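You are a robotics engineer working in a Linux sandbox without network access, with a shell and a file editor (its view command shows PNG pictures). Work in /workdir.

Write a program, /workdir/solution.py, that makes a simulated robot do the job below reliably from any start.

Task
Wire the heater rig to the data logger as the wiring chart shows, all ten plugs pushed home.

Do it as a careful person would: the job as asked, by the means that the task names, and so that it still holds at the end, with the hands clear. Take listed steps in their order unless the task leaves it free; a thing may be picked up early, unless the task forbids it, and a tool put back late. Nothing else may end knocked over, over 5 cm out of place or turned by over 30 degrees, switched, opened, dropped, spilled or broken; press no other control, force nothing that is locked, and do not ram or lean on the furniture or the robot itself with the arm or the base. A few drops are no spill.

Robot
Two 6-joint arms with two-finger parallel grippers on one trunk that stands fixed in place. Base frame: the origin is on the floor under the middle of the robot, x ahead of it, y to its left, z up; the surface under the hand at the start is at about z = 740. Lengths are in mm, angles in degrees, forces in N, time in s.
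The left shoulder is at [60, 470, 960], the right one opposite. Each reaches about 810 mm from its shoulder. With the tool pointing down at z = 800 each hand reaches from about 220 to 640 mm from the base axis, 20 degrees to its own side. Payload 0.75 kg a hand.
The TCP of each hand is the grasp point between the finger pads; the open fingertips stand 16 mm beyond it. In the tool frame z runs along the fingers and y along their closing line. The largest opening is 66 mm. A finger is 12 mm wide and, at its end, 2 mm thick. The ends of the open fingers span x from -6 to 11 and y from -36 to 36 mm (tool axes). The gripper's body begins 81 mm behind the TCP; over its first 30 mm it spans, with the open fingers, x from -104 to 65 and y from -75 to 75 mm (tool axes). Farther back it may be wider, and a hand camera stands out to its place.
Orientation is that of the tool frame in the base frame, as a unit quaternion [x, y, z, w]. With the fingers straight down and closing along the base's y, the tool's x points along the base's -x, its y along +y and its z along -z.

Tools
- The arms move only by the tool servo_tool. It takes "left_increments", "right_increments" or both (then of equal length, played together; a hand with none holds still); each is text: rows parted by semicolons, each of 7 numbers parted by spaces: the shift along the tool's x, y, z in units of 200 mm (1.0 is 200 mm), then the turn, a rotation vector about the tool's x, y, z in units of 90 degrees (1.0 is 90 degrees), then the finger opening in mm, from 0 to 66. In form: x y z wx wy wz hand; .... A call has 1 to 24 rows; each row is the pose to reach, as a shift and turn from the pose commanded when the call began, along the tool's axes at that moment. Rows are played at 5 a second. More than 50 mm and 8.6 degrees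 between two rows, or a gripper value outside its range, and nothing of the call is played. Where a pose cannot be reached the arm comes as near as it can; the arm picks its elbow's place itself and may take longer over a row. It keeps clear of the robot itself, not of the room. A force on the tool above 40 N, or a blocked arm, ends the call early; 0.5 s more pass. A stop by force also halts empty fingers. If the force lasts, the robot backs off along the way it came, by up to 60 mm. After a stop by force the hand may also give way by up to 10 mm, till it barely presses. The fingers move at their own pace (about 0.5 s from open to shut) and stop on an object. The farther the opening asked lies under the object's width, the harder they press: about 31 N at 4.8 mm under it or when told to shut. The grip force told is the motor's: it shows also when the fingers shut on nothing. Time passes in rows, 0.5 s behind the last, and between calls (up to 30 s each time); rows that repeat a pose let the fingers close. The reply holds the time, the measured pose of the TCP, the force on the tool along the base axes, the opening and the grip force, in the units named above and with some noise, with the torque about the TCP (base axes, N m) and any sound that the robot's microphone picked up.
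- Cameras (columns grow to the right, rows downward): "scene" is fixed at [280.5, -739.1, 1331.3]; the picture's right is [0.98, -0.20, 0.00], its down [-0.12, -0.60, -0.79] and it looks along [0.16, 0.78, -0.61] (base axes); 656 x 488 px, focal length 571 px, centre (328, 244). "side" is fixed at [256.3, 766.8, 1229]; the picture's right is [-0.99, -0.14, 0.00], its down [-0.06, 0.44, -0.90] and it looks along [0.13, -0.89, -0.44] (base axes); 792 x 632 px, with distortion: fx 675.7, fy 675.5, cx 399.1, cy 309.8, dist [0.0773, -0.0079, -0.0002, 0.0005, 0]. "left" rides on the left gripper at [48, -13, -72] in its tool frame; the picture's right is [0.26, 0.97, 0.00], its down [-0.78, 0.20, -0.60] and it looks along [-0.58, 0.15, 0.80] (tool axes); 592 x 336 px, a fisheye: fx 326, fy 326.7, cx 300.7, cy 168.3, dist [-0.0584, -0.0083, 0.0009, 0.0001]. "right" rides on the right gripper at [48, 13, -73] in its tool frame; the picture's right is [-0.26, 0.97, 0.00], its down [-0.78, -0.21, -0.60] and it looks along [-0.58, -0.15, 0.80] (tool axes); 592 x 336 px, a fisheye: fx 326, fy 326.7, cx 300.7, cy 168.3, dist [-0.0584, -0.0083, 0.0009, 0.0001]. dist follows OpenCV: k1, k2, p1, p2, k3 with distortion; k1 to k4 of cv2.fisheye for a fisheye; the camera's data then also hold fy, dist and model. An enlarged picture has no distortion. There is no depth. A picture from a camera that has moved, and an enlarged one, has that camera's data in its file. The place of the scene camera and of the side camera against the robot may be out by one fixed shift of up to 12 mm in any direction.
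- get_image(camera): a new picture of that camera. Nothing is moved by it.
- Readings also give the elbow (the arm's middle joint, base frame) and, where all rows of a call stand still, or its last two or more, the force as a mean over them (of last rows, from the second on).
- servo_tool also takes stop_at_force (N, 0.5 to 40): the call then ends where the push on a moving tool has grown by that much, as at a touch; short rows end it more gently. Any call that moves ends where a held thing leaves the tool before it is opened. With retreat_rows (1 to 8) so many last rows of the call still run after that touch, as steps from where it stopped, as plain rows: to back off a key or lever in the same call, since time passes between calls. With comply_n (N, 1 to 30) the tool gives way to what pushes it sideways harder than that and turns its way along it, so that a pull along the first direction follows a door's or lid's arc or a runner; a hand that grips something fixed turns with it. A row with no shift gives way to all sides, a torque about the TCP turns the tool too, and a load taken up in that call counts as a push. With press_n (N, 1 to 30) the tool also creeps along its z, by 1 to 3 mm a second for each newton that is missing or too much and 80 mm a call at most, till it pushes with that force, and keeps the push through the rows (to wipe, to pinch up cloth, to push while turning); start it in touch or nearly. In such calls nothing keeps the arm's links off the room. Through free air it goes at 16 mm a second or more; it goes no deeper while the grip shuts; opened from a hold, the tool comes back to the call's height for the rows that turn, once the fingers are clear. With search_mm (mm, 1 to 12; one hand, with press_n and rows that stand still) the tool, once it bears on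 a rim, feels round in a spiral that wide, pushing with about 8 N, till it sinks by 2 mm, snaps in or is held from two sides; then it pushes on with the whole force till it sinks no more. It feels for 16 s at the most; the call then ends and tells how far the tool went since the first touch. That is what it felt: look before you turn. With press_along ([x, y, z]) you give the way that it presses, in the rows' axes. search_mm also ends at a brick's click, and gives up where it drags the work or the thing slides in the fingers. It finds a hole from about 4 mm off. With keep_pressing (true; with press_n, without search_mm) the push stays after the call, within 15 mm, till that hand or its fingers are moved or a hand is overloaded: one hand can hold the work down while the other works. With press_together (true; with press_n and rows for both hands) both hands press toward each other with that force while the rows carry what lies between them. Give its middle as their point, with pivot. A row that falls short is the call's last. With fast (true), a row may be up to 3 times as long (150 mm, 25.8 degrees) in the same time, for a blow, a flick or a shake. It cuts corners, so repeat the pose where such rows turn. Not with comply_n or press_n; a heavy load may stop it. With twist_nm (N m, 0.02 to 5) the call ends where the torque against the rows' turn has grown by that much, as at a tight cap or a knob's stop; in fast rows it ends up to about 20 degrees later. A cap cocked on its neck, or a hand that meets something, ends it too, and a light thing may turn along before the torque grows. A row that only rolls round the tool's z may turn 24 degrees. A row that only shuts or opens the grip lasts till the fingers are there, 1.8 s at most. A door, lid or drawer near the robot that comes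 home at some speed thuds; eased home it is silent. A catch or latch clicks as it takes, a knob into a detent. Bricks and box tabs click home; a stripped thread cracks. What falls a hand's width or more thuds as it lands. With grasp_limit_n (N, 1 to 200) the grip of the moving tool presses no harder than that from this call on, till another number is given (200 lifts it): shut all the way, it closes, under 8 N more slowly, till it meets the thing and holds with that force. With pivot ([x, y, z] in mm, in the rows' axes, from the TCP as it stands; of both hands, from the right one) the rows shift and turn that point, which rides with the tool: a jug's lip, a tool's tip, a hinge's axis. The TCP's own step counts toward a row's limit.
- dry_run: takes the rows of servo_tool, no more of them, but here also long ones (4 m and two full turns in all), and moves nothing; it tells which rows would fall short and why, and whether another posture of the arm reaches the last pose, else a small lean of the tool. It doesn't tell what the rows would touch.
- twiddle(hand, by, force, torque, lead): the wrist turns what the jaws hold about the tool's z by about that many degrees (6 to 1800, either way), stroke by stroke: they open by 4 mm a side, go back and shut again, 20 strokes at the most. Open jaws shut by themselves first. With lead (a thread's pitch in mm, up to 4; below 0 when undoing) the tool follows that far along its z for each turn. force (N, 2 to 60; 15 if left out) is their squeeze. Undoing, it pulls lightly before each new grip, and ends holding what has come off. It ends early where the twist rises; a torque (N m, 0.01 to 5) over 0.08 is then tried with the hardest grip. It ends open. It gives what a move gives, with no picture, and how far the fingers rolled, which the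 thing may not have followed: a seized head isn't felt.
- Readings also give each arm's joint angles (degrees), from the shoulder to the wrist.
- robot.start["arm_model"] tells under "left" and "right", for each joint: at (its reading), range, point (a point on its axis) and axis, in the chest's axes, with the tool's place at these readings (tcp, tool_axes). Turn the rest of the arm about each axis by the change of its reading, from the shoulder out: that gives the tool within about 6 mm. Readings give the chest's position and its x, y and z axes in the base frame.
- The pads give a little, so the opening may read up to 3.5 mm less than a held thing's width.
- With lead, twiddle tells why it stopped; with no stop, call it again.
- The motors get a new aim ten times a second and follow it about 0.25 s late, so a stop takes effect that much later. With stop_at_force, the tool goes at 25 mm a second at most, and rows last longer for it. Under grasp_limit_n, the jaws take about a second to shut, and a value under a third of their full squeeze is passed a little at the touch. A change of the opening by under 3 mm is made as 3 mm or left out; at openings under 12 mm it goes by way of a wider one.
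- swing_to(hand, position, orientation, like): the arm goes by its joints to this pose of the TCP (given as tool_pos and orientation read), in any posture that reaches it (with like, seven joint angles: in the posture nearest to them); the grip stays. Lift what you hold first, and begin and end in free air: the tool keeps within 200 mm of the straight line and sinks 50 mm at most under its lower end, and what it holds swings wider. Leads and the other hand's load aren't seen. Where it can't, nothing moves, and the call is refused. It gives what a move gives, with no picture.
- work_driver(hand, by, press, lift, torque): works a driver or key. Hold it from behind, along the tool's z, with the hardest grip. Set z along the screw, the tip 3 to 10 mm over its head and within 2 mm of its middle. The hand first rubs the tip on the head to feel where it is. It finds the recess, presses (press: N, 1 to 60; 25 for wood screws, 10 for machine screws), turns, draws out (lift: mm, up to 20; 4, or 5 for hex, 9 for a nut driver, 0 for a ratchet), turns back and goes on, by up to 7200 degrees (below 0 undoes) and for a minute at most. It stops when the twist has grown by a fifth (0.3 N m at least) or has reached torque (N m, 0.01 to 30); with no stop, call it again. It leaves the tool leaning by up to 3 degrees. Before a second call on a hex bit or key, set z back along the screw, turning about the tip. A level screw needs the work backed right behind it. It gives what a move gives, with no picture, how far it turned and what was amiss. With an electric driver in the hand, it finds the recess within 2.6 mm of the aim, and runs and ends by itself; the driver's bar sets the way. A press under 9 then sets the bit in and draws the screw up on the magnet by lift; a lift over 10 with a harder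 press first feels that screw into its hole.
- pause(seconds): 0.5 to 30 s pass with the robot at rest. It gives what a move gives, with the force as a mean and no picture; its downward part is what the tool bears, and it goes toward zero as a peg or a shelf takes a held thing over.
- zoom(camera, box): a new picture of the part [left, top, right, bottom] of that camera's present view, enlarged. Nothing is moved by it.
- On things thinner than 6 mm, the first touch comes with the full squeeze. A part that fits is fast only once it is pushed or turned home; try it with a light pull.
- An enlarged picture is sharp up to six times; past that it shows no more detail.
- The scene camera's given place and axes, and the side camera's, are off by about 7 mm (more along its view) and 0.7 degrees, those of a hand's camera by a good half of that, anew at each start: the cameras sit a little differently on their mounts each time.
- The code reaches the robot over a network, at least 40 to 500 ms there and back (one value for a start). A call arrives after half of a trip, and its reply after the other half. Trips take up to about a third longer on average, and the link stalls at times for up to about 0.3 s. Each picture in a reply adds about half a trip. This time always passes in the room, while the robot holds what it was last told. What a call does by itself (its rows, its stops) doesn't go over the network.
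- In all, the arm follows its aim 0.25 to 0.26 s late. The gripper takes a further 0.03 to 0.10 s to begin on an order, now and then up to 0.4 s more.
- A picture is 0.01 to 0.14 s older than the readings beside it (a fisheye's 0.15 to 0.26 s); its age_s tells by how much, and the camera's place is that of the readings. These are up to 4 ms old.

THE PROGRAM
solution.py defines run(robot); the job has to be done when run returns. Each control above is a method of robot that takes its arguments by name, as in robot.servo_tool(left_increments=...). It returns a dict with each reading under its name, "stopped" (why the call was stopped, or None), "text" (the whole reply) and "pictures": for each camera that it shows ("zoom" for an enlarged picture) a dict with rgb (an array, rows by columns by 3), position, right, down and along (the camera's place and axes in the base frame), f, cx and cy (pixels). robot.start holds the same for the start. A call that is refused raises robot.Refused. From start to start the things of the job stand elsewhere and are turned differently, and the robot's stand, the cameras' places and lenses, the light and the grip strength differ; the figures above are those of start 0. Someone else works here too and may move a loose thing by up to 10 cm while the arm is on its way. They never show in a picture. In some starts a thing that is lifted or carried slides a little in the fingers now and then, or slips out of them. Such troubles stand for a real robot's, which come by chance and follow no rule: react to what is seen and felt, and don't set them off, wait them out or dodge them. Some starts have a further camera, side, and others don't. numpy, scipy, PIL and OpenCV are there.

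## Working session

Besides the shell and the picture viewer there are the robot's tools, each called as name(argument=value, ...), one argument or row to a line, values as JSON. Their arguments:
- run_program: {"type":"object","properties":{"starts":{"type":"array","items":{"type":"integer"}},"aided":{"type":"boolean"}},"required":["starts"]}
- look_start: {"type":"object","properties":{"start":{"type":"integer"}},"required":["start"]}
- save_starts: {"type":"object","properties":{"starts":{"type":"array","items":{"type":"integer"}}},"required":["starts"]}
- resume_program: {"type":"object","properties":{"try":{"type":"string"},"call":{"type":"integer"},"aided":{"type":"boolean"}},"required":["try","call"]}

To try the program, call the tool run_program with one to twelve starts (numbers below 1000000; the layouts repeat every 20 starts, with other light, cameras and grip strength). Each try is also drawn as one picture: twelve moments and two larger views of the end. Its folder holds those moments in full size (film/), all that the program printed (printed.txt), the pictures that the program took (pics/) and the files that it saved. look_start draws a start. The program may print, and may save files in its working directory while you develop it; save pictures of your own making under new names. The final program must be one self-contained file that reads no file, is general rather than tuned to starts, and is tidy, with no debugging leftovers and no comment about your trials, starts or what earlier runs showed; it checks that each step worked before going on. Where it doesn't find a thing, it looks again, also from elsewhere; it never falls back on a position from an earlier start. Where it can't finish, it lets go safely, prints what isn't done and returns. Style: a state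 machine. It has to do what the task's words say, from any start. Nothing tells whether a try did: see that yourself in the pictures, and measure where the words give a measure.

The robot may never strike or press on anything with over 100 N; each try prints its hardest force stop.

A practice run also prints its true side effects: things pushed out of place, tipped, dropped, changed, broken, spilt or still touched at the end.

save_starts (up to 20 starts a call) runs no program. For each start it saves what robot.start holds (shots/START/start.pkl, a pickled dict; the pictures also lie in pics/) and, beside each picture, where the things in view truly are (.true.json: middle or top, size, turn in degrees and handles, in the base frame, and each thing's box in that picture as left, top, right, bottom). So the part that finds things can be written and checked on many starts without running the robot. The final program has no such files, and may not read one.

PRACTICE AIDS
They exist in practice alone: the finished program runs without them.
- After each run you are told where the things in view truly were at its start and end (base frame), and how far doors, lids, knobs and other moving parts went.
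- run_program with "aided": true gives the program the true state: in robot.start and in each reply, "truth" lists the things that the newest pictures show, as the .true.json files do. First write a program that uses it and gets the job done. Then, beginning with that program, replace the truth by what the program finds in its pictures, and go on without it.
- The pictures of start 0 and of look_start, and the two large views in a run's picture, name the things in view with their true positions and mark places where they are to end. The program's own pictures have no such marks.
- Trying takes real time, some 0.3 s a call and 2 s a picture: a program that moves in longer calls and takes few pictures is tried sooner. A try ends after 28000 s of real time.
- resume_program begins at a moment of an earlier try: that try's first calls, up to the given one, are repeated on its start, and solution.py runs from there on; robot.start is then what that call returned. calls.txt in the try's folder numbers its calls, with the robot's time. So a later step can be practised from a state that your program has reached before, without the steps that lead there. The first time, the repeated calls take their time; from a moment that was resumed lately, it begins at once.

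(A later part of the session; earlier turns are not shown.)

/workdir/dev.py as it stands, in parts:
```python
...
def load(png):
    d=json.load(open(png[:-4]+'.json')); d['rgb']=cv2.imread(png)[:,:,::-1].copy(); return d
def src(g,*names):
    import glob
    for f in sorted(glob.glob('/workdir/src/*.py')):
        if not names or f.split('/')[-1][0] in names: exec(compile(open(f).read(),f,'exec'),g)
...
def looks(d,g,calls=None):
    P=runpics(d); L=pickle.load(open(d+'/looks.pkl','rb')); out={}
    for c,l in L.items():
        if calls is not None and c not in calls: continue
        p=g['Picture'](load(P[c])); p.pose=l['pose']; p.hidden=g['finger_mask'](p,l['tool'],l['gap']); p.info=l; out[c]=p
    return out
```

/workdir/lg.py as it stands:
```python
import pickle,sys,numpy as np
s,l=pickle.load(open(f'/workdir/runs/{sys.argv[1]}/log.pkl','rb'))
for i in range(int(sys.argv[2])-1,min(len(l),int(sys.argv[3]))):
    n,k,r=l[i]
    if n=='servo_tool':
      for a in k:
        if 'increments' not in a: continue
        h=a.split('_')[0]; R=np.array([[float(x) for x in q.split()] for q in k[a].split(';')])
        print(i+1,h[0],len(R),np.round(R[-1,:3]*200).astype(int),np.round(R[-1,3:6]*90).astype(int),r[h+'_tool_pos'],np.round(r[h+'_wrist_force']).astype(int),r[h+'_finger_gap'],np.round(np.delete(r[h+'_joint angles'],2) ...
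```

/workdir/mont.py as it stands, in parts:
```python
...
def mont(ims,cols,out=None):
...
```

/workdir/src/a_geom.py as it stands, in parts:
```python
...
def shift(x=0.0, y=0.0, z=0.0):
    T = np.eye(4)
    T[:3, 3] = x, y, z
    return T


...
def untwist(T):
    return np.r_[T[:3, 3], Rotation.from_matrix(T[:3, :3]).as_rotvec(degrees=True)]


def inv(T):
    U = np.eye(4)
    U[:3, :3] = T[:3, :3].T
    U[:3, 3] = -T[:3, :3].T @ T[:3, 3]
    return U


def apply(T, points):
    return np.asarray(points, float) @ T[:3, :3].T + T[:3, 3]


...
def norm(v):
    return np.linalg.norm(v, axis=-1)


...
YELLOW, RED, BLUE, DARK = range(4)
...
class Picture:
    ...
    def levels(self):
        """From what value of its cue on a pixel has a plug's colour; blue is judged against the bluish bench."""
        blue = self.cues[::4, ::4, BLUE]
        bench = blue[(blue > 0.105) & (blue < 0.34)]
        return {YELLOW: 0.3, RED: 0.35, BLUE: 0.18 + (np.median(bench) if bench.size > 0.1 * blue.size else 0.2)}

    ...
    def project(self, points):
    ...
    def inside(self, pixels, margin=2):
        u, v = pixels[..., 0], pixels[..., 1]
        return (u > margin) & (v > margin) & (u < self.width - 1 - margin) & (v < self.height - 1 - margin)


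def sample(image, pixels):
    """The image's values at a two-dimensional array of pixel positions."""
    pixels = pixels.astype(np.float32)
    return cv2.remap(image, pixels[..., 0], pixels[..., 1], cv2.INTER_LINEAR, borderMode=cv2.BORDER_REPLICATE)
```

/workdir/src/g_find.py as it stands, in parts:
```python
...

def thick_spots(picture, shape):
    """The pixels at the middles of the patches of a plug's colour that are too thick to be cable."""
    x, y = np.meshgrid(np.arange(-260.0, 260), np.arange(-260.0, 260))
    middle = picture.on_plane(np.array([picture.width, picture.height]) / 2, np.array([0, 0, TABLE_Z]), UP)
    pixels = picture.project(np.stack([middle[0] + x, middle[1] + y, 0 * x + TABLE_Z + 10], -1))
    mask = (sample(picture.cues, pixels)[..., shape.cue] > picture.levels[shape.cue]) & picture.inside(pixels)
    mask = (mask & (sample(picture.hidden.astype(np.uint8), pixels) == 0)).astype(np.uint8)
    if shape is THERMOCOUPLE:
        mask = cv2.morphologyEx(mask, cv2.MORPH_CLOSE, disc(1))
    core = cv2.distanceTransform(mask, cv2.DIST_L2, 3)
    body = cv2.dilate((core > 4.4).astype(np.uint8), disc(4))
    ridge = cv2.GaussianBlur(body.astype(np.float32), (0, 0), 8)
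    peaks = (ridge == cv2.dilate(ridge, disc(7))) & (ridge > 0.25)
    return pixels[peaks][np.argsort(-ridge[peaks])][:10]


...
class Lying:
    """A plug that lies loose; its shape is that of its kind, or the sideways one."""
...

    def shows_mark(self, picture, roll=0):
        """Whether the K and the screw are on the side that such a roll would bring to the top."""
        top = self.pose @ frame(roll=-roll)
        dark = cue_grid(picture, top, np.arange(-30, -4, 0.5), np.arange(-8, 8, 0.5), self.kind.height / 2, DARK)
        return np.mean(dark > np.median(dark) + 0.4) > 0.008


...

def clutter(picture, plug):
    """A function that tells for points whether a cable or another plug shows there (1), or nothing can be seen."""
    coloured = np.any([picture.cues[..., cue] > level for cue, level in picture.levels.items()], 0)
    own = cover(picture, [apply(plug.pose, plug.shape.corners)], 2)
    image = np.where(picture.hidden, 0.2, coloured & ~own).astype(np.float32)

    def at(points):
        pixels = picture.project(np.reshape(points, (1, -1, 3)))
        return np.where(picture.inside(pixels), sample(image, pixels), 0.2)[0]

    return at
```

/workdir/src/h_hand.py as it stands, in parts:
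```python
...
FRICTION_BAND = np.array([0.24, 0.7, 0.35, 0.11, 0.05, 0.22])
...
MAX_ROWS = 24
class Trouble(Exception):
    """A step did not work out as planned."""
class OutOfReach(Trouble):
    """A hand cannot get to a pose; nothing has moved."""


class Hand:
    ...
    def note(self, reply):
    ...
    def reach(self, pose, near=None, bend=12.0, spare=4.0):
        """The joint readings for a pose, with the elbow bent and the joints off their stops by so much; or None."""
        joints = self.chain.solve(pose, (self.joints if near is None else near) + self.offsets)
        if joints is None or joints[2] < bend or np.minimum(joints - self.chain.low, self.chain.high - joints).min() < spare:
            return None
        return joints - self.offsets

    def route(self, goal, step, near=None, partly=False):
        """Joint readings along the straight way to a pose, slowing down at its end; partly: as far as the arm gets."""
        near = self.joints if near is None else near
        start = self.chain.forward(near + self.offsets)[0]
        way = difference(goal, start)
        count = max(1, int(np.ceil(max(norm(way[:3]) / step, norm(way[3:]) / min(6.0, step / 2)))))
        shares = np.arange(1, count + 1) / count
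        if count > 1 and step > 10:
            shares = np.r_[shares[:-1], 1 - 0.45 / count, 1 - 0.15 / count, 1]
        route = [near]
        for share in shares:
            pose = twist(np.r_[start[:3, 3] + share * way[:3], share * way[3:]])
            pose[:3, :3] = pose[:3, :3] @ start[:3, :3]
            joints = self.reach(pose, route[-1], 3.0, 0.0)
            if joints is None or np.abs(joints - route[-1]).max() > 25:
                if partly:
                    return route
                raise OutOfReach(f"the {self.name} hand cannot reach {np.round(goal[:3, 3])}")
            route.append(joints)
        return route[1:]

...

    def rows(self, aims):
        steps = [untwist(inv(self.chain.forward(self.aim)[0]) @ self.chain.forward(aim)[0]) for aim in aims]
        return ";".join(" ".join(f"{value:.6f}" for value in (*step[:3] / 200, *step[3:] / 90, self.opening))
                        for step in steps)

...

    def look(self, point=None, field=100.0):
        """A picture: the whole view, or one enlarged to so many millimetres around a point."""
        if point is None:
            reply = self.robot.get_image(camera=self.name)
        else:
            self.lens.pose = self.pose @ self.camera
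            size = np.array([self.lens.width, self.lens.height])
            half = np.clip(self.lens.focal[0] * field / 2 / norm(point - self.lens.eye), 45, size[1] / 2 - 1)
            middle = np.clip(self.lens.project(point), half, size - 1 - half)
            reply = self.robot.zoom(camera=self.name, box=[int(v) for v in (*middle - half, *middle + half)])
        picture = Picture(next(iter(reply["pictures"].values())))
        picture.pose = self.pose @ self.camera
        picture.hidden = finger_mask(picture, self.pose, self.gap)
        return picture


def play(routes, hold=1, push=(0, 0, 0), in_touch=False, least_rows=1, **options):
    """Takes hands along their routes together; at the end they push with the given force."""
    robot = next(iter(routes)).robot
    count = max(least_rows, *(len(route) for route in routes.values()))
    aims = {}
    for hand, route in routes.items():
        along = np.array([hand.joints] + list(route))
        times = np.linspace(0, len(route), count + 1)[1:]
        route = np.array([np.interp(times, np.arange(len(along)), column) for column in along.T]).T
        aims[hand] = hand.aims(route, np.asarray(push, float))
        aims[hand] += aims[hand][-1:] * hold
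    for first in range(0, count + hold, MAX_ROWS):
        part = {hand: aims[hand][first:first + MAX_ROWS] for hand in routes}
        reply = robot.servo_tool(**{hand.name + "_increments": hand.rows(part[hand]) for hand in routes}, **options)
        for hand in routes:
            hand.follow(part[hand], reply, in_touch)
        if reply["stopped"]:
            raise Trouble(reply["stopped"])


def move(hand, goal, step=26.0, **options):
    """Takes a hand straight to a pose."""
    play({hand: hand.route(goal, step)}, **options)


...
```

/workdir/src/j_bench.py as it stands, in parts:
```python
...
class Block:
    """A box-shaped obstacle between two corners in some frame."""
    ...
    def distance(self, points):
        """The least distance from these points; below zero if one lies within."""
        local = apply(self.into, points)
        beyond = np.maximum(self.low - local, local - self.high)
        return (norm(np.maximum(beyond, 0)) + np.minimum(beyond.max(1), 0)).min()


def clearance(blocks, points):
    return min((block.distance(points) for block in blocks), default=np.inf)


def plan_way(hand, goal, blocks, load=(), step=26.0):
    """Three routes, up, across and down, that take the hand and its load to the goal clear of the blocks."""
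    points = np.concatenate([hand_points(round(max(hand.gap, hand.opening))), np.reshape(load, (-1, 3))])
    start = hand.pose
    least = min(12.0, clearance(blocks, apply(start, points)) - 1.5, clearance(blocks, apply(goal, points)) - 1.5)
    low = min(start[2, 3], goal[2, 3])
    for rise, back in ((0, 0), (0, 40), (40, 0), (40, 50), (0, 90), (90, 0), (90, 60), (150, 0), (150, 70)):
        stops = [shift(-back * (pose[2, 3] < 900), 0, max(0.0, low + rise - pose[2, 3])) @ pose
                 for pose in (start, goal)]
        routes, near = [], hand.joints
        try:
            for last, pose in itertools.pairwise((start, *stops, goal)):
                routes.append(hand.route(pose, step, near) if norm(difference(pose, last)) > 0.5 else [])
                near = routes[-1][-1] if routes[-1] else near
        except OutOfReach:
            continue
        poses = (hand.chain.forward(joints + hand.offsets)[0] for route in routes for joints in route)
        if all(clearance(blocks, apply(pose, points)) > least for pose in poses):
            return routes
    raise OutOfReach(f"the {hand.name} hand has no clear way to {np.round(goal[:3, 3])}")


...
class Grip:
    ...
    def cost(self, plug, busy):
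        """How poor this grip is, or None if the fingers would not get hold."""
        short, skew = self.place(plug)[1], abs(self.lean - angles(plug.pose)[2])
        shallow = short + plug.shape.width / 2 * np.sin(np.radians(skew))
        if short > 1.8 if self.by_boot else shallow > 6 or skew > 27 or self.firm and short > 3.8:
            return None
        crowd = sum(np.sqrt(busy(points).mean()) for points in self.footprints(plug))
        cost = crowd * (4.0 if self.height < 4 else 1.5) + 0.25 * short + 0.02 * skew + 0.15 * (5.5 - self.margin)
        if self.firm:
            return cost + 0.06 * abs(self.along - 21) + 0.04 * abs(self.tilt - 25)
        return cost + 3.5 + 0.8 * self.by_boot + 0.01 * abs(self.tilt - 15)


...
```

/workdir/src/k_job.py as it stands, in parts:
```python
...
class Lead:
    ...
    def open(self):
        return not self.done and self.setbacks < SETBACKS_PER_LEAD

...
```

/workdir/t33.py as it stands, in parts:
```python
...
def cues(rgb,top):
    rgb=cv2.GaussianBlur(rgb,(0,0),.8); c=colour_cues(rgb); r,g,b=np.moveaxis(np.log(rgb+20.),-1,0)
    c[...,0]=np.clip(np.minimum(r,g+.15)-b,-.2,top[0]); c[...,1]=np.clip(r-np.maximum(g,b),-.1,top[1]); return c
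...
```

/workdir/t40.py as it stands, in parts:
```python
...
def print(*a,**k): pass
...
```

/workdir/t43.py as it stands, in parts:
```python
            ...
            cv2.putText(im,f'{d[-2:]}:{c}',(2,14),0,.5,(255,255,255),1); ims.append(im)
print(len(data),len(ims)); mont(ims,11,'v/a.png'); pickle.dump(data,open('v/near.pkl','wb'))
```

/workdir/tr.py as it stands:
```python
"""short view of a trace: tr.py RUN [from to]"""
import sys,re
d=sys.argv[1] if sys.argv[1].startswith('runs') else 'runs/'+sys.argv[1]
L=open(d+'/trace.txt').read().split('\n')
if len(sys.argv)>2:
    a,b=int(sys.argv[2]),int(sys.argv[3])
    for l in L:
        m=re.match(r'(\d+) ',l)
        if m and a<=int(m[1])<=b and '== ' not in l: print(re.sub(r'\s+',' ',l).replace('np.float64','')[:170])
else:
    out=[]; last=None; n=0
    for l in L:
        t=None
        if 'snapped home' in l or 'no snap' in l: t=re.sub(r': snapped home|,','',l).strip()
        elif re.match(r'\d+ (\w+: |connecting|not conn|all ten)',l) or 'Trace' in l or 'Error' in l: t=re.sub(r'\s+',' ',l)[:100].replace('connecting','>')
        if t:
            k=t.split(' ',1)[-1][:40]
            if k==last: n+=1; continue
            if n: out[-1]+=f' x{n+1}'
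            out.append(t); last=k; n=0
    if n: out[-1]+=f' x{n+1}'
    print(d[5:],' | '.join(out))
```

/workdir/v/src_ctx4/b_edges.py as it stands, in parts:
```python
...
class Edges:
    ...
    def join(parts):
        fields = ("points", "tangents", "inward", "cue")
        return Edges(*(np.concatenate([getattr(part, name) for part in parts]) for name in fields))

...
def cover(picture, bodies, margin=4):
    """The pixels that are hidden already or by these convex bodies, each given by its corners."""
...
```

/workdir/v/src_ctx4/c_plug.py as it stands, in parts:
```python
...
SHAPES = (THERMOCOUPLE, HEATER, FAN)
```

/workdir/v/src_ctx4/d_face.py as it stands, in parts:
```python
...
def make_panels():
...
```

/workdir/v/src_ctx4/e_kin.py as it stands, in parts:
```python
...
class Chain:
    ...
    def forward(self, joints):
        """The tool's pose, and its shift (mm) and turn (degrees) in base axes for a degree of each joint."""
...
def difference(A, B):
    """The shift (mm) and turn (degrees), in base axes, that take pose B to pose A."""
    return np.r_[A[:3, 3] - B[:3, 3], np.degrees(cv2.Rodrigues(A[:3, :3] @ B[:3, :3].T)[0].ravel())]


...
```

```bash
cd /workdir && cp -r src v/src_ctx5 && for s in 41 47 49 53 55 66; do python3 tr.py 014_start$s | cut -c1-1100; echo; done; cat t44.py t45.py x7.py | head -80
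```

```text
014_start41 46 > FAN to TACHO | 86 TACHO | 109 FAN | 121 > BASE to CH 2 | 166 BASE | 193 CH 2: pushed in but no snap was heard x3 | 237 push: row 1 steps farther than a row can; nothing moved | 239 recover: row 1 steps farther than a row can; nothing moved x60 | 358 not connected: BASE to CH 2, FIN to CH 3, AIR to CH 1, HEATER to 24 V | 359 finish: row 1 steps farther than a row can; nothing moved

014_start47 60 > FAN to TACHO | 103 TACHO | 124 FAN | 156 > HEATER to 24 V | 196 HEATER | 217 24 V | 227 > FIN to CH 3 | 271 CH 3 | 292 FIN | 316 > BASE to CH 2 | 326 fetch: the fingers closed to 0.0 mm on the yellow plug x2 | 364 fetch: row 1 steps farther than a row can; nothing moved | 366 recover: row 1 steps farther than a row can; nothing moved x58 | 481 not connected: CH 2 to BASE, AIR to CH 1 | 482 finish: row 1 steps farther than a row can; nothing moved

014_start49 46 > FAN to TACHO | 93 TACHO | 114 FAN | 124 > HEATER to 24 V | 126 fetch: there is no free spot for the red plug x16 | 210 > FIN to CH 3 | 258 CH 3 | 281 FIN | 293 > BASE to CH 2 | 342 BASE | 367 CH 2 | 377 > AIR to CH 1 | 419 CH 1 | 440 AIR | 468 > HEATER to 24 V | 470 fetch: there is no free spot for the red plug x8 | 532 > HEATER to 24 V | 534 fetch: there is no free spot for the red plug x8 | 590 not connected: HEATER to 24 V

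014_start53 44 > FIN to CH 3 | 98 FIN | 119 CH 3 | 131 > AIR to CH 1 | 181 AIR | 202 CH 1 | 214 > FAN to TACHO | 264 TACHO | 285 FAN | 299 > HEATER to 24 V | 344 HEATER | 367 24 V | 377 > BASE to CH 2 | 387 fetch: the fingers closed to 0.0 mm on the yellow plug x3 | 443 fetch: row 1 steps farther than a row can; nothing moved | 445 recover: row 1 steps farther than a row can; nothing moved x57 | 558 not connected: CH 2 to BASE | 559 finish: row 1 steps farther than a row can; nothing moved

014_start55 46 > FAN to TACHO | 92 TACHO | 113 FAN | 131 > BASE to CH 2 | 198 CH 2 | 221 BASE | 233 > HEATER to 24 V | 272 HEATER | 293 24 V | 305 > FIN to CH 3 | 333 fetch: the fingers closed to 0.0 mm on the yellow plug | 340 fetch: row 1 steps farther than a row can; nothing moved | 354 fetch: the fingers closed to 0.0 mm on the yellow plug | 373 fetch: stopped in row 6 (right hand): the force on the tool passed its limit at 63 N (the readin | 387 fetch: the fingers closed to 0.0 mm on the yellow plug x2 | 423 fetch: row 1 steps farther than a row can; nothing moved | 424 recover: row 1 steps farther than a row can; nothing moved x54 | 478 not connected: FIN to CH 3, AIR to CH 1 | 485 finish: row 1 steps farther than a row can; nothing moved

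014_start66 42 > AIR to CH 1 | 105 AIR | 126 CH 1 | 136 > FAN to TACHO | 182 FAN | 205 TACHO | 215 > FIN to CH 3 | 269 CH 3 | 290 FIN | 300 > HEATER to 24 V | 328 carry: the left hand cannot reach [419. 50. 814.] x7 | 384 carry: the left hand cannot reach [420. 45. 814.] x2 | 404 carry: the left hand cannot reach [419. 45. 814.] x2 | 423 give_up: the left hand has no clear way to [420. 57. 802.] x50 | 527 not connected: BASE to CH 2, HEATER to 24 V | 527 finish: the left hand has no clear way to [420. 57. 802.]

from dev import *
import re
src(globals())
A=pickle.load(open('runs/015_start7/probe.pkl','rb'))
D=[]
for h,x,y,yaw,tilt,lean,t,P in A:
    m=re.search(r'short: row ([\d, ]+)',t); bad=set(map(int,m[1].replace(',',' ').split())) if m else set()
    if m and 'body' not in t: continue
    k=min(bad)-1 if bad else 24
    D.append((h,x,y,yaw,tilt,lean,[apply(p,hand_points(36)) for p in P],k))
def pred(blocks,pts):
    for k,p in enumerate(pts):
        if clearance(blocks,p)<0: return k
    return 24
res=[]
for edge in range(170,200,4):
    for top in range(822,846,3):
        b=[Block(np.eye(4),(-300,-700,0),(edge,700,top))]
        e=np.array([pred(b,d[6])-d[7] for d in D if d[2]<=330 and d[1]>150]); res.append((np.abs(e).mean(),edge,top,(e>0).sum(),e.max()))
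res.sort(); print(res[:8])
edge,top=res[0][1:3]; b=[Block(np.eye(4),(-300,-700,0),(edge,700,top))]
for d in D:
    e=pred(b,d[6])-d[7]
    if e>1 and d[0]=='right' or e<-2 and d[0]=='right': print(d[:6],900-7*d[7],e)
from dev import *
src(globals())
for run in ('014_start43','014_start58','014_start62'):
    start,log=pickle.load(open(f'runs/{run}/log.pkl','rb'))
    class R: pass
    R.start=start
    H={n:Hand(R,n) for n in ('left','right')}; C={n:h.reading.copy() for n,h in H.items()}; E=[]
    for i,(n,k,r) in enumerate(log):
        if n!='servo_tool': continue
        for name,h in H.items():
            if name+'_increments' not in k: continue
            row=np.array(k[name+'_increments'].split(';')[-1].split(),float)
            C[name]=C[name]@twist(np.r_[row[:3]*200,row[3:6]*90]); h.note(r)
            if r['stopped']: C[name]=h.reading.copy(); continue
            q=h.chain.solve(C[name],h.joints)
            if q is not None and h.gap>30: E.append(np.r_[q-h.joints,difference(C[name],h.reading)[:3],i])
    E=np.array(E); print(run,len(E)); print(' mean',E.mean(0)[:9]); print(' min ',E.min(0)[:9]); print(' max ',E.max(0)[:9], norm(E[:,6:9]).max())

def MAIN(job):
    import re
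    out=[]
    play({hand: hand.route(shift(z=max(0, 960 - hand.pose[2, 3])) @ hand.pose, 26) for hand in job.hands})
    play({hand: hand.route(rest_pose(hand), 26) for hand in job.hands})
    for hand in job.hands:
        C=hand.chain.forward(hand.aim)[0]
        for y in (60,200,330,450):
            for yaw,tilt,lean in ((90,25,0),(90,0,0),(90,25,16),(0,25,0),(45,25,0),(90,-30,0)):
                for x in (150,180,200,220,240,260):
                    zs=np.arange(900,735,-7.)
                    P=[frame([x,y*hand.side,z],yaw*hand.side,roll=-lean*hand.side)@hand_pose([0,0,0],0,tilt) for z in zs]
                    rows=';'.join(' '.join(f'{v:.5f}' for v in (*s[:3]/200,*s[3:]/90,36)) for s in (untwist(inv(C)@p) for p in P))
                    try: t=job.robot.dry_run(**{hand.name+'_increments':rows})['text']
                    except job.robot.Refused as e: t='REF '+str(e)
                    out.append((hand.name,x,y,yaw,tilt,lean,t,P))
    pickle.dump(out,open('probe.pkl','wb'))
```

```bash
cd /workdir && export OMP_NUM_THREADS=1 OPENBLAS_NUM_THREADS=1 && python3 t43.py
```

```text
154 30
```

View /workdir/v/a.png

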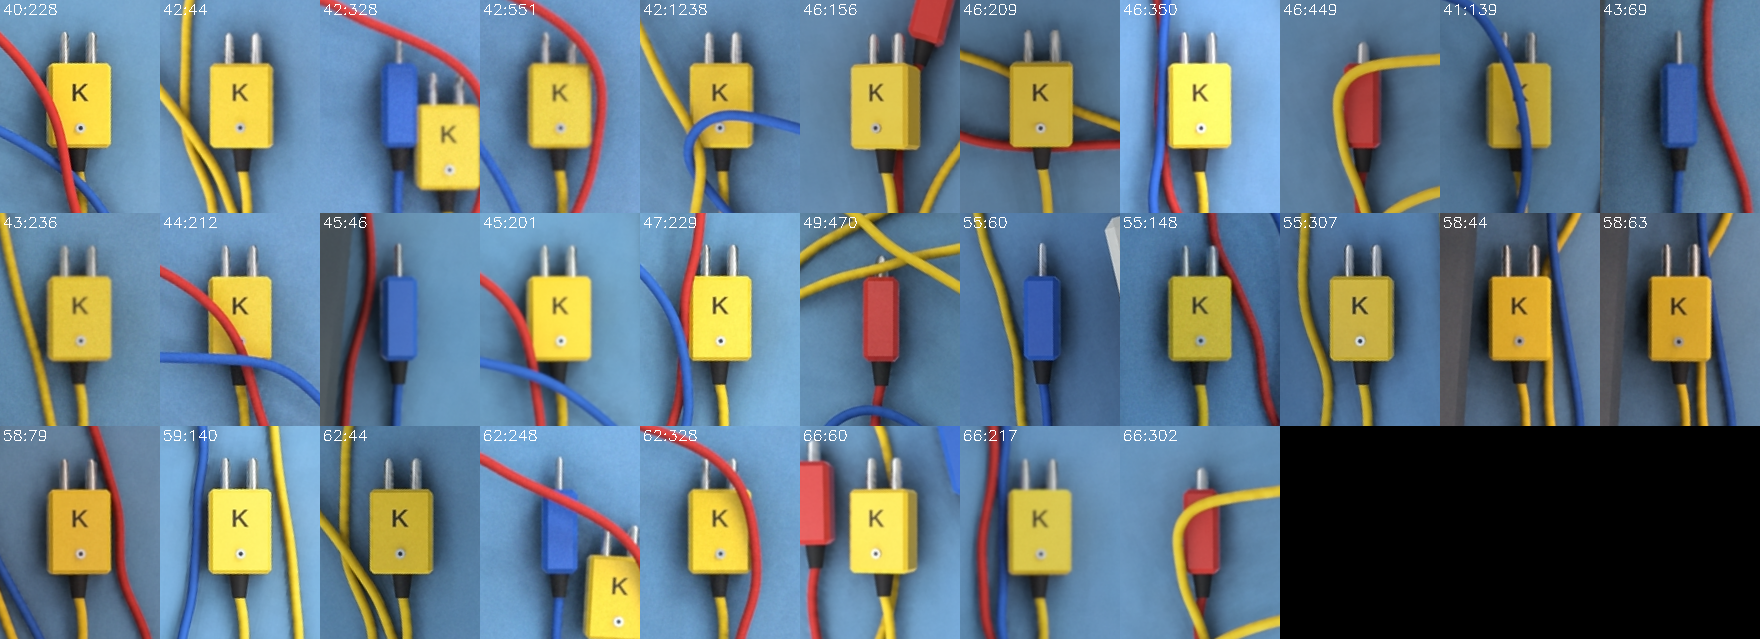

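```bash
cd /workdir && export OMP_NUM_THREADS=1 OPENBLAS_NUM_THREADS=1 && python3 t44.py; python3 tr.py 014_start47 316 366; grep -h '!' runs/014_start47/trace.txt | head -5; python3 lg.py 014_start47 319 330
```

```text
[(np.float64(0.9090909090909091), 182, 831, np.int64(34), np.int64(3)), (np.float64(0.922077922077922), 178, 831, np.int64(54), np.int64(4)), (np.float64(1.051948051948052), 174, 831, np.int64(63), np.int64(4)), (np.float64(1.051948051948052), 182, 828, np.int64(57), np.int64(3)), (np.float64(1.077922077922078), 178, 834, np.int64(43), np.int64(4)), (np.float64(1.103896103896104), 182, 825, np.int64(86), np.int64(3)), (np.float64(1.1168831168831168), 174, 840, np.int64(29), np.int64(3)), (np.float64(1.1428571428571428), 174, 834, np.int64(52), np.int64(4))]
('right', 220, 60, 90, 0, 0) 809 2
('right', 240, 60, 90, 25, 16) 802 2
('right', 260, 60, 45, 25, 0) 753 -6
('right', 220, 200, 90, 0, 0) 809 2
('right', 260, 200, 45, 25, 0) 753 -6
('right', 220, 200, 90, -30, 0) 823 2
('right', 220, 330, 90, 25, 0) 823 2
('right', 220, 330, 90, 0, 0) 816 3
('right', 150, 330, 0, 25, 0) 858 2
('right', 260, 330, 45, 25, 0) 760 -5
('right', 150, 330, 90, -30, 0) 879 5
('right', 220, 330, 90, -30, 0) 823 2
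('right', 150, 450, 90, 25, 0) 900 8
('right', 180, 450, 90, 25, 0) 900 8
('right', 200, 450, 90, 25, 0) 886 6
('right', 220, 450, 90, 25, 0) 830 3
('right', 150, 450, 90, 0, 0) 900 8
('right', 180, 450, 90, 0, 0) 900 8
('right', 200, 450, 90, 0, 0) 879 5
('right', 220, 450, 90, 0, 0) 823 4
('right', 240, 450, 90, 0, 0) 781 5
('right', 150, 450, 90, 25, 16) 900 7
('right', 180, 450, 90, 25, 16) 900 7
('right', 200, 450, 90, 25, 16) 893 7
('right', 220, 450, 90, 25, 16) 865 6
('right', 240, 450, 90, 25, 16) 844 8
('right', 150, 450, 0, 25, 0) 900 8
('right', 180, 450, 0, 25, 0) 900 8
('right', 200, 450, 0, 25, 0) 893 11
('right', 220, 450, 0, 25, 0) 865 10
('right', 240, 450, 0, 25, 0) 851 8
('right', 150, 450, 45, 25, 0) 900 8
('right', 180, 450, 45, 25, 0) 900 8
('right', 200, 450, 45, 25, 0) 900 9
('right', 220, 450, 45, 25, 0) 865 7
('right', 240, 450, 45, 25, 0) 823 4
('right', 260, 450, 45, 25, 0) 760 -5
('right', 150, 450, 90, -30, 0) 900 8
('right', 180, 450, 90, -30, 0) 900 8
('right', 200, 450, 90, -30, 0) 886 6
('right', 220, 450, 90, -30, 0) 858 7
('right', 240, 450, 90, -30, 0) 816 6
316 loose [('y', 269, 215, 747, 87, 1.43), ('y', 237, 292, 745, 90, 1.39)]
316 loose [('y', 238, -281, 746, -95, 1.4), ('y', 234, -205, 749, -92, 0.93)]
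316 connecting BASE to CH 2
318 grip 0.0 [21, 25, 0, 0, 5.5, 1.4, True, False] roll 0 [ 239.3 -279.5 748.3] [-94.9 0.7 -0.6]
321 near 0.95 [ 0.1 0.9 -1.3 0.4 -0.7 -0.1]
322 ! right hand out of reach, approached as far as the arm can: row 3 (row 3: the arm would meet the robot's body; short by 5.0 mm and 0.0 degrees)
323 ! right hand out of reach, approached as far as the arm can: row 2 (row 2: the arm would meet the robot's body; short by 5.0 mm and 1.0 degrees)
324 ! right hand out of reach, approached as far as the arm can: row 1 (row 1: the arm would meet the robot's body; short by 4.0 mm and 1.0 degrees)
325 ! right hand out of reach, approached as far as the arm can: row 1 (row 1: the arm would meet the robot's body; short by 4.0 mm and 0.0 degrees)
325 down -14.5 [ -0.9 -1.1 -14.5] [-1.3 -1.9 1.8]
326 fetch: the fingers closed to 0.0 mm on the yellow plug
334 grip 1.0 [16, 25, 0, 0, 5.5, 1.4, True, False] roll 0 [ 238.7 -279.8 748.3] [-94.8 1.2 -0.7]
335 ! right hand out of reach, approached as far as the arm can: row 8 (row 8: the arm would meet the robot's body; short by 4.0 mm and 1.0 degrees)
337 near 0.96 [-0.2 1.3 -1.2 0.5 -1.3 -0.1]
339 near 0.97 [ 0.2 0.1 0. 0. 0. -0. ]
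340 ! right hand out of reach, approached as far as the arm can: row 2 (row 2: the arm would meet the robot's body; short by 5.0 mm and 0.0 degrees)
341 ! right hand out of reach, approached as far as the arm can: row 1 (row 1: the arm would meet the robot's body; short by 8.0 mm and 0.0 degrees)
342 ! right hand out of reach, approached as far as the arm can: row 1 (row 1: the arm would meet the robot's body; short by 6.0 mm and 1.0 degrees)
343 ! right hand out of reach, approached as far as the arm can: row 1 (row 1: the arm would meet the robot's body; short by 4.0 mm and 0.0 degrees)
343 down -14.6 [ -0.3 -0.8 -14.6] [-1.9 -2.3 1.4]
344 fetch: the fingers closed to 0.0 mm on the yellow plug
352 grip 1.7 [26, 25, 0, 0, 5.5, 1.4, True, False] roll 0 [ 239.1 -280.2 748.3] [-94.8 -0.3 -0.3]
353 ! right hand out of reach, approached as far as the arm can: row 8 (row 8: the arm would meet the robot's body; short by 8.0 mm and 2.0 degrees)
354 ! right hand out of reach, approached as far as the arm can: row 6 (row 6: the arm would meet the robot's body; short by 3.0 mm and 1.0 degrees)
355 near 0.78 [-0. 0.7 -1.2 0.1 0.2 -0.1]
356 ! right hand out of reach, approached as far as the arm can: row 1 (row 1: the arm would meet the robot's body; short by 5.0 mm and 2.0 degrees)
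357 near 0.78 [-0.2 0.3 -0.2 0. -0.1 -0.1]
358 ! right hand out of reach, approached as far as the arm can: row 1 (row 1: the arm would meet the robot's body; short by 6.0 mm and 2.0 degrees)
359 near 0.78 [-0.1 0. -0. -0. 0.1 -0. ]
360 ! right hand out of reach, approached as far as the arm can: row 1 (row 1: the arm would meet the robot's body; short by 6.0 mm and 2.0 degrees)
361 ! right hand out of reach, approached as far as the arm can: row 1 (row 1: the arm would meet the robot's body; short by 6.0 mm and 2.0 degrees)
362 ! right hand out of reach, approached as far as the arm can: row 1 (row 1: the arm would meet the robot's body; short by 6.0 mm and 2.0 degrees)
363 ! right hand out of reach, approached as far as the arm can: row 1 (row 1: the arm would meet the robot's body; short by 6.0 mm and 2.0 degrees)
364 ! right hand out of reach, approached as far as the arm can: row 1 (row 1: the arm would meet the robot's body; short by 5.0 mm and 1.0 degrees)
364 down -41.3 [ 13.4 -14.7 -41.3] [-0.8 -2.6 1.5]
364 fetch: row 1 steps farther than a row can; nothing moved
366 recover: row 1 steps farther than a row can; nothing moved
101   ! heard: snap
122   ! heard: snap
194   ! heard: snap
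215   ! heard: snap
269   ! heard: snap
319 r 13 [-62 -10 118] [ -4 -56   7] [233.3, -269.2, 803.8] [-2 -4  0] 35.8 [ 56  19 123 -11  60 165] 
320 r 4 [ 6 -3 22] [1 0 0] [231.9, -266.3, 783.1] [-1  2  2] 35.8 [ 56  23 123 -10  57 165] 
322 r 4 [8 4 9] [-1  0  0] [233.3, -266.5, 774.9] [-2 -2  3] 35.8 [ 56  24 123 -11  55 165] 
323 r 3 [ 2 -2  5] [ 0 -1  0] [233.3, -266.7, 774.4] [-1 -2  2] 35.8 [ 56  24 123 -11  55 165] 
324 r 2 [ 1 -1  5] [ 0 -1  0] [233.4, -266.5, 774.4] [-2 -4  2] 35.8 [ 56  24 123 -11  55 165] 
325 r 5 [ 4 -1 14] [ 0 -1  0] [233.5, -266.4, 774.4] [-1 -2  2] 35.8 [ 56  24 123 -11  55 165] 
326 r 4 [ -4   1 -14] [0 1 0] [232.8, -267.6, 783.5] [-1  0 -4] 0.0 [ 56  23 123 -10  57 165] 
328 l 2 [-2 -2  3] [-1  0 -1] [324.7, 346.9, 975.8] [-3  2 -1] 65.8 [ 28  -7 115  -4  77  56] 
329 r 4 [ -5   1 -15] [0 1 0] [234.5, -266.4, 798.4] [ 0  0 -4] 13.9 [ 56  20 123 -10  59 164] 
330 r 7 [-16   3 -42] [0 1 0] [237.2, -266.6, 842.6] [-2 -1 -3] 13.9 [ 55  13 122  -9  66 162] 
```

```bash
cd /workdir && grep -ho "[a-z_]*: [a-z].*" runs/01[34]_*/trace.txt | grep -v "snapped home" | sed -E 's/[-0-9.]+/N/g; s/ +/ /g' | cut -c1-110 | sort | uniq -c | sort -rn | head -40; grep -h "  ! " runs/01[34]_*/trace.txt | sed -E 's/^[0-9]+ //; s/[-0-9.]+/N/g' | cut -c1-150 | sort | uniq -c | sort -rn | head -20
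python3 - <<'E'
import re,glob,collections
C=collections.Counter()
for f in glob.glob('/workdir/runs/014_*/trace.txt'):
    L=open(f).read().split('\n'); n=None
    for l in L:
        if '== push' in l: n=0
        elif n is not None and re.match(r'\d+ [A-Z0-9 ]+ \[',l): n+=1
        elif n is not None and ('snapped home' in l or 'no snap' in l): C[n,'snapped home' in l]+=1; n=None
print(sorted(C.items()))
E
python3 - <<'E'
import pickle
A=pickle.load(open('/workdir/runs/015_start7/probe.pkl','rb'))
print(A[0][6][:600]); print([a[6] for a in A if 'short' not in a[6]][0][:600])
E
```

```text
    229 recover: row N steps farther than a row can; nothing moved
    122 heard: snap
     78 can: row N (row N: the arm would meet the robot's body; short by N mm and N degrees)
     69 choose: no whole lead was found
     50 give_up: the left hand has no clear way to [N N N]
     32 fetch: there is no free spot for the red plug
     20 : the arm was blocked; the commanded pose is now the measured one
     13 fetch: the fingers closed to N mm on the yellow plug
     11 carry: the left hand cannot reach [N N N]
      7 insert: the plug did not enter CH N
      7 fetch: the yellow plug lies where the fingers cannot get at it
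      7 : pushed with N N, no snap heard
      4 finish: row N steps farther than a row can; nothing moved
      4 fetch: row N steps farther than a row can; nothing moved
      4 : the force on the tool passed its limit at N N (the readings are from after the stop); the commanded pose is 
      4 : pushed in, but no snap was heard
      3 insert: the plug for CH N is not seen in the fingers
      2 recover: the left hand cannot reach [N N N]
      2 pair: stopped in row N (right hand): the force on the tool passed its limit at N N (the readings are from afte
      2 insert: the plug for AIR is not seen in the fingers
      2 fetch: the left hand cannot reach [N N N]
      2 fetch: the fingers closed to N mm on the blue plug
      1 push: stopped in row N (right hand): the force on the tool passed its limit at N N (the readings are from afte
      1 push: row N steps farther than a row can; nothing moved
      1 insert: the plug did not enter TACHO
      1 insert: the plug did not enter HEATER
      1 finish: the left hand has no clear way to [N N N]
      1 fetch: the right hand has no clear way to [ N N N]
      1 fetch: the red plug is not where it was
      1 fetch: stopped in row N (right hand): the force on the tool passed its limit at N N (the readings are from aft
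      1 calibrate: the left hand cannot reach [N N N]
    122   ! heard: snap
     78   ! right hand out of reach, approached as far as the arm can: row N (row N: the arm would meet the robot's body; short by N mm and N degrees)
     10   ! stopped in row N (right hand): the arm was blocked; the commanded pose is now the measured one
     10   ! stopped in row N (left hand): the arm was blocked; the commanded pose is now the measured one
      4   ! stopped in row N (right hand): the force on the tool passed its limit at N N (the readings are from after the stop); the commanded pose is now the
[((0, True), 6), ((1, True), 48), ((2, True), 33), ((3, True), 5), ((4, False), 4), ((4, True), 4)]
left hand would fall short: row 9, 10, 11, 12, 13, 14, 15, 16, 17, 18, 19, 20, 21, 22, 23, 24 (row 9: the arm would meet the robot's body; short by 3.0 mm and 0.0 degrees; no clear posture reaches the last pose from here)
every row is in reach
```

```bash
cd /workdir && python3 tr.py 014_start66 300 335; python3 lg.py 014_start66 303 330
```

```text
300 loose [('y', 363, 213, 747, 87, 1.42), ('r', 425, 105, 745, 79, 1.09)]
300 loose [('y', 329, -284, 749, -94, 1.35), ('r', 406, -365, 745, -91, 1.3)]
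300 connecting HEATER to 24 V
302 grip 1.5 [21, 25, 0, 0, 5.5, 4.6, True, False] roll 0 [425.2 105.3 746.8] [77.5 1. 3.2]
305 near 0.71 [ 0.1 -0.6 -0.4 -1.7 -0.9 0.7]
310 down -1.6 [-0.7 1.1 -0.2] [-6.4 9.3 2.3]
314 wide 0.45 0.44
318 grip 0.1 [21, 25, 0, 0, 5.5, 1.4, True, False] roll 0 [ 406.8 -365.4 745.4] [-91.6 0.2 -3.1]
321 near 0.94 [ 0.1 2. -0.6 3.2 -0. -0.4]
323 near 0.81 [ 1. -0.4 -0.5 -2.2 -0.6 -0.2]
325 down -0.3 [-0.3 0.9 -0.3] [1.5 0. 3.9]
328 carry: the left hand cannot reach [419. 50. 814.]
329 carry: the left hand cannot reach [419. 48. 814.]
303 l 13 [-58   8 103] [  5 -54  10] [428.8, 100.9, 811.1] [-6  9  1] 24.6 [ 52  56  50 -19  90 136] 
304 l 5 [ 5  5 30] [-2  0  1] [424.5, 106.1, 782.0] [-5  6  1] 24.6 [ 52  59  51 -18  88 135] 
306 l 3 [ 8 -3  2] [ 1  0 -1] [428.1, 103.0, 776.3] [-6  9  1] 24.6 [ 52  60  49 -18  88 136] 
307 l 2 [-1  4  6] [-1 -1  0] [425.3, 104.8, 772.1] [-3  6  2] 24.6 [ 52  61  49 -18  89 136] 
308 l 2 [ -5  -9 -16] [ 1  2 -1] [427.0, 104.0, 773.0] [ 1  0 -4] 24.6 [ 52  61  49 -18  88 136] 
309 l 4 [ 8  9 23] [-1 -2  0] [426.6, 104.1, 765.0] [ 2 -1  1] 24.6 [ 52  61  50 -18  87 137] 
310 l 2 [-1 -4  0] [0 1 0] [427.2, 103.3, 763.6] [-6  9  2] 24.6 [ 52  62  49 -18  87 137] 
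311 l 4 [ 0 -1 -2] [0 0 0] [427.2, 103.2, 763.6] [-4  6  2] 13.0 [ 52  62  49 -18  87 137] 
312 l 7 [ 33   5 -20] [0 0 0] [422.9, 70.9, 769.2] [-7 12  3] 12.9 [ 54  70  32 -18  97 137] 
313 l 6 [-14  -3 -35] [1 1 0] [421.3, 68.4, 791.3] [ 5 -7 -4] 12.9 [ 54  68  32 -18  98 136] 
315 r 14 [-117   39  -14] [-16  26  59] [444.5, -349.4, 997.0] [-6  0 -1] 65.9 [  1   6 101  37  73  83] 
317 r 6 [-43  -8  46] [-1 -1  1] [440.9, -357.5, 938.9] [0 1 3] 65.9 [  0   9 110  40  64  76] 
319 r 13 [-71 -36 115] [  1 -55   2] [405.3, -351.7, 801.5] [-3 -2  1] 25.5 [ 28  27 108 -19  59 137] 
320 r 5 [ 6 -6 28] [ 1 -1  0] [402.0, -353.5, 775.8] [2 1 2] 25.5 [ 28  30 108 -20  56 138] 
322 r 2 [1 8 0] [0 0 1] [405.0, -351.9, 772.7] [-5 -2  2] 25.5 [ 28  32 107 -20  57 138] 
324 r 3 [-1 -3 13] [ 0 -1  0] [404.6, -354.4, 764.1] [1 0 3] 25.5 [ 28  33 107 -20  56 139] 
325 r 4 [ 6 -1  9] [-1  0  0] [405.0, -355.7, 753.5] [2 0 4] 25.5 [ 28  34 108 -21  54 141] 
326 r 4 [-1  0  0] [0 0 0] [403.4, -355.3, 753.2] [1 2 7] 12.9 [ 28  34 108 -22  54 141] 
327 r 6 [ -9   1 -31] [-1  1  0] [403.2, -355.6, 776.3] [ 4  2 -5] 12.9 [ 28  31 108 -21  57 140] 
```

```bash
cd /workdir && python3 - <<'E'
import re
def sub(f,a,b,n=1):
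    s=open(f).read(); assert s.count(a)>=1,(f,a); assert n==0 or s.count(a)==n,(f,a,s.count(a)); open(f,'w').write(s.replace(a,b))
H='src/h_hand.py'
sub(H,'''    """A hand cannot get to a pose; nothing has moved."""''','''    """A hand cannot get to a pose."""''')
sub(H,'''    def route(self, goal, step, near=None, partly=False):''','''    def allows(self, pose, opening):
        """Whether the robot lets the hand come down to a pose that lies near its own stand."""
        route = [self.reach(shift(-5, 0, height) @ pose, None, 3.0, 0.0) for height in (45, -4)]
        if any(joints is None for joints in route):
            return False
        rows = self.rows([joints + self.sag for joints in route], opening)
        return "fall short" not in self.robot.dry_run(**{self.name + "_increments": rows})["text"]

    def route(self, goal, step, near=None, partly=False, spare=0.0):''')
sub(H,'''            joints = self.reach(pose, route[-1], 3.0, 0.0)
''','''            joints = self.reach(pose, route[-1], 3.0, spare)
''')
s=open(H).read()
a=s.index('    def rows(self, aims):'); b=s.index('    def look(self, point')
s=s[:a]+'''    def splits(self, aims):
        """Into how many rows the step to each aim has to be split."""
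        poses = [self.chain.forward(aim)[0] for aim in (self.aim, *aims)]
        steps = [difference(pose, last) for last, pose in itertools.pairwise(poses)]
        return [1 + int(max(norm(step[:3]) / 42, norm(step[3:]) / 7.8)) for step in steps]

    def rows(self, aims, opening):
        steps = [untwist(inv(self.chain.forward(self.aim)[0]) @ self.chain.forward(aim)[0]) for aim in aims]
        return ";".join(" ".join(f"{value:.6f}" for value in (*step[:3] / 200, *step[3:] / 90, opening)) for step in steps)

    def follow(self, aims, reply, in_touch):
        """Keeps account of the command and of each joint's place in its friction band; tells if the hand fell short."""
        last_aim, last_joints = self.aim, self.joints
        self.note(reply)
        if reply["stopped"]:
            self.aim = self.joints
            self.sag, self.play, self.strain = np.zeros((3, 6))
            return True
        for aim in aims:
            self.play = np.clip(self.play + aim - self.aim, -FRICTION_BAND, FRICTION_BAND)
            self.aim = aim
        moved = self.joints - last_joints
        freed = (np.abs(moved) > 0.1) & (np.abs(self.aim - last_aim) < 3) & (moved * (self.aim - last_aim) > 0)
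        self.play = np.where(freed, np.sign(moved) * FRICTION_BAND, self.play)
        settled = self.joints + self.sag + self.play
        behind = norm(self.chain.forward(self.joints)[1][:3] @ (self.aim - settled))
        barred, astray = f"{self.name} hand out of reach" in reply["text"], behind > 30 and not in_touch
        if barred or astray and norm(self.force) < 12:
            self.aim, self.strain = settled, np.zeros(6)
        elif not astray and not in_touch:
            self.sag = self.aim - self.joints - self.play
        return astray or barred and behind > 5

'''+s[b:]
a=s.index('def play(routes'); b=s.index('def move(hand')
s=s[:a]+'''def resampled(points, times):
    return np.array([np.interp(times, np.arange(len(points)), column) for column in np.transpose(points)]).T


def play(routes, hold=1, push=(0, 0, 0), release=False, in_touch=False, least_rows=1, **options):
    """Takes hands along their routes together; at the end they push with the given force, and release it if asked."""
    robot = next(iter(routes)).robot
    count = max(least_rows, *(len(route) for route in routes.values()))
    aims = {}
    for hand, route in routes.items():
        route = resampled([hand.joints, *route], np.linspace(0, len(route), count + 1)[1:])
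        aims[hand] = hand.aims(route, np.asarray(push, float))
        aims[hand] += aims[hand][-1:] * hold
        if release:
            aims[hand] += hand.aims([route[-1]] * 4, np.zeros(3))
    splits = np.max([hand.splits(aims[hand]) for hand in routes], 0)
    times = np.concatenate([k + np.arange(1, split + 1) / split for k, split in enumerate(splits)])
    aims = {hand: resampled([hand.aim, *aims[hand]], times) for hand in routes}
    for first in range(0, len(times), MAX_ROWS):
        part = {hand: aims[hand][first:first + MAX_ROWS] for hand in routes}
        rows = {hand.name + "_increments": hand.rows(part[hand], hand.opening) for hand in routes}
        reply = robot.servo_tool(**rows, **options)
        short = [hand.name for hand in routes if hand.follow(part[hand], reply, in_touch)]
        if reply["stopped"]:
            raise Trouble(reply["stopped"])
        if short:
            raise OutOfReach(f"the {short[0]} hand did not get where it was sent")


'''+s[b:]
open(H,'w').write(s)

B='src/j_bench.py'
sub(B,'''def clearance(blocks, points):''','''STAND_FRONT = 186.0
STAND = [Block(shift(), (-300, -700, 0), (STAND_FRONT, 700, 836))]
STAND += [Block(shift(y=470 * side), (-300, -95, 0), (STAND_FRONT + 9, 95, 900)) for side in (1, -1)]


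def clearance(blocks, points):''')
sub(B,'''    least = min(12.0, clearance(blocks, apply(start, points)) - 1.5, clearance(blocks, apply(goal, points)) - 1.5)
    low = min(start[2, 3], goal[2, 3])
    for rise, back in ((0, 0), (0, 40), (40, 0), (40, 50), (0, 90), (90, 0), (90, 60), (150, 0), (150, 70)):
        stops = [shift(-back * (pose[2, 3] < 900), 0, max(0.0, low + rise - pose[2, 3])) @ pose
                 for pose in (start, goal)]
''','''    least = {block: min(12.0, *(block.distance(apply(pose, points)) - 1.5 for pose in (start, goal))) for block in blocks}
    low = min(start[2, 3], goal[2, 3])
    for back, out, rise in DETOURS:
        stops = [shift(*np.array([-back, out * hand.side]) * (pose[2, 3] < 900), max(0.0, low + rise - pose[2, 3])) @ pose
                 for pose in (start, goal)]
''')
sub(B,'''        if all(clearance(blocks, apply(pose, points)) > least for pose in poses):''','''        if all(block.distance(apply(pose, points)) > least[block] for pose in poses for block in blocks):''')
sub(B,'''def plan_way(hand''','''DETOURS = ((0, 0, 0), (40, 0, 0), (0, 0, 40), (50, 0, 40), (90, 0, 0), (0, 0, 90), (60, 0, 90), (0, 0, 150), (70, 0, 150),
           (30, 30, 30), (60, 60, 80), (-40, 0, 120))


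def plan_way(hand''')
sub(B,'''        cost = crowd * (4.0 if self.height < 4 else 1.5) + 0.25 * short + 0.02 * skew + 0.15 * (5.5 - self.margin)
''','''        cost = crowd * (4.0 if self.height < 4 else 1.5) + 0.25 * short + 0.02 * skew + 0.15 * (5.5 - self.margin)
        cost += 3 * np.sqrt(busy(plug.top(-self.along - 7, -self.along + 7)).mean())
''')

G='src/g_find.py'
sub(G,'''    def shows_mark(self''','''    def top(self, rear, front):
        """Points on the plug's upper side between two places along it."""
        across = np.linspace(-1, 1, 9) * (self.shape.width / 2 - 1.5)
        return apply(self.pose, [(x, y, self.shape.height / 2) for x in np.arange(rear, front, 1.5) for y in across])

    def rim(self):
        """Points just outside the plug's sides and pins."""
        half, tips = self.shape.width / 2 + 3, self.shape.pin_length + 1
        sides = [(x, side * half, 3) for x in np.arange(-self.shape.length, tips) for side in (1, -1)]
        return apply(self.pose, sides + [(tips, y, 3) for y in np.arange(-half, half)])

    def shows_mark(self''')
s=open(G).read(); a=s.index('def clutter(')
s=s[:a]+'''def clutter(picture, plug, cues=(YELLOW, RED, BLUE)):
    """A function that tells for points whether a cable or another plug of these colours shows there (1) or not (0)."""
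    coloured = picture.cues[..., :DARK] > [picture.levels[cue] for cue in (YELLOW, RED, BLUE)]
    own = cover(picture, [apply(plug.pose, plug.shape.corners)], 2) & coloured[..., plug.kind.cue]
    image = np.where(picture.hidden, UNSEEN, coloured[..., list(cues)].any(-1) & ~own).astype(np.float32)

    def at(points):
        pixels = picture.project(np.reshape(points, (1, -1, 3)))
        return np.where(picture.inside(pixels), sample(image, pixels), UNSEEN)[0]

    return at


def lies_under_cable(picture, plug, looped):
    """Whether a cable lies on a plug, or one of the colours of the leads that are plugged in passes close by it."""
    on_top = clutter(picture, plug)(plug.top(2 - plug.shape.length, -1))
    close_by = clutter(picture, plug, looped)(plug.rim())
    return (on_top > 0.6).sum() > 4 or (close_by > 0.6).sum() > 2
'''
s=s.replace('''def thick_spots(''','''UNSEEN = 0.2


def thick_spots(''',1)
open(G,'w').write(s)
E
cat > t46.py <<'E'
# covered detection on stored near views
import dev,pickle,re,sys
from dev import *
src(globals())
K={s.name:s for s in SHAPES}
D=pickle.load(open('v/near.pkl','rb')); ims=[[],[]]; cache={}
for d,c,k,pose in D:
    p=looks(d,globals(),[c])[c]; plug=Lying(K[k],K[k],pose)
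    L={l:s for q in make_panels() for l,s in zip(q.labels,q.shapes)}
    looped={L[e[0]].cue for e in p.info['ends'] if e[1]}
    a=(clutter(p,plug)(plug.top(-32,-1))>.6).sum(); b=(clutter(p,plug,looped)(plug.rim())>.6).sum(); b2=(clutter(p,plug)(plug.rim())>.6).sum()
    if a or b or b2>2:
        x,y=np.meshgrid(np.arange(25,-60,-.45),np.arange(-32,32,.45),indexing='ij')
        im=sample(p.rgb,p.project(apply(pose,np.stack([x,-y,0*x+6.5],-1))))[:,:,::-1].clip(0,255).astype(np.uint8).copy()
        cv2.putText(im,f'{d[-2:]}:{c} {a} {b}',(2,14),0,.45,(255,255,255) if not lies_under_cable(p,plug,looped) else (0,0,0),1); ims[int(lies_under_cable(p,plug,looped))].append(im)
print(len(D),[len(i) for i in ims]); mont(ims[1]+ims[0],12,'v/a.png')
E
export OMP_NUM_THREADS=1 OPENBLAS_NUM_THREADS=1; python3 t46.py
```

```text
154 [14, 17]
```

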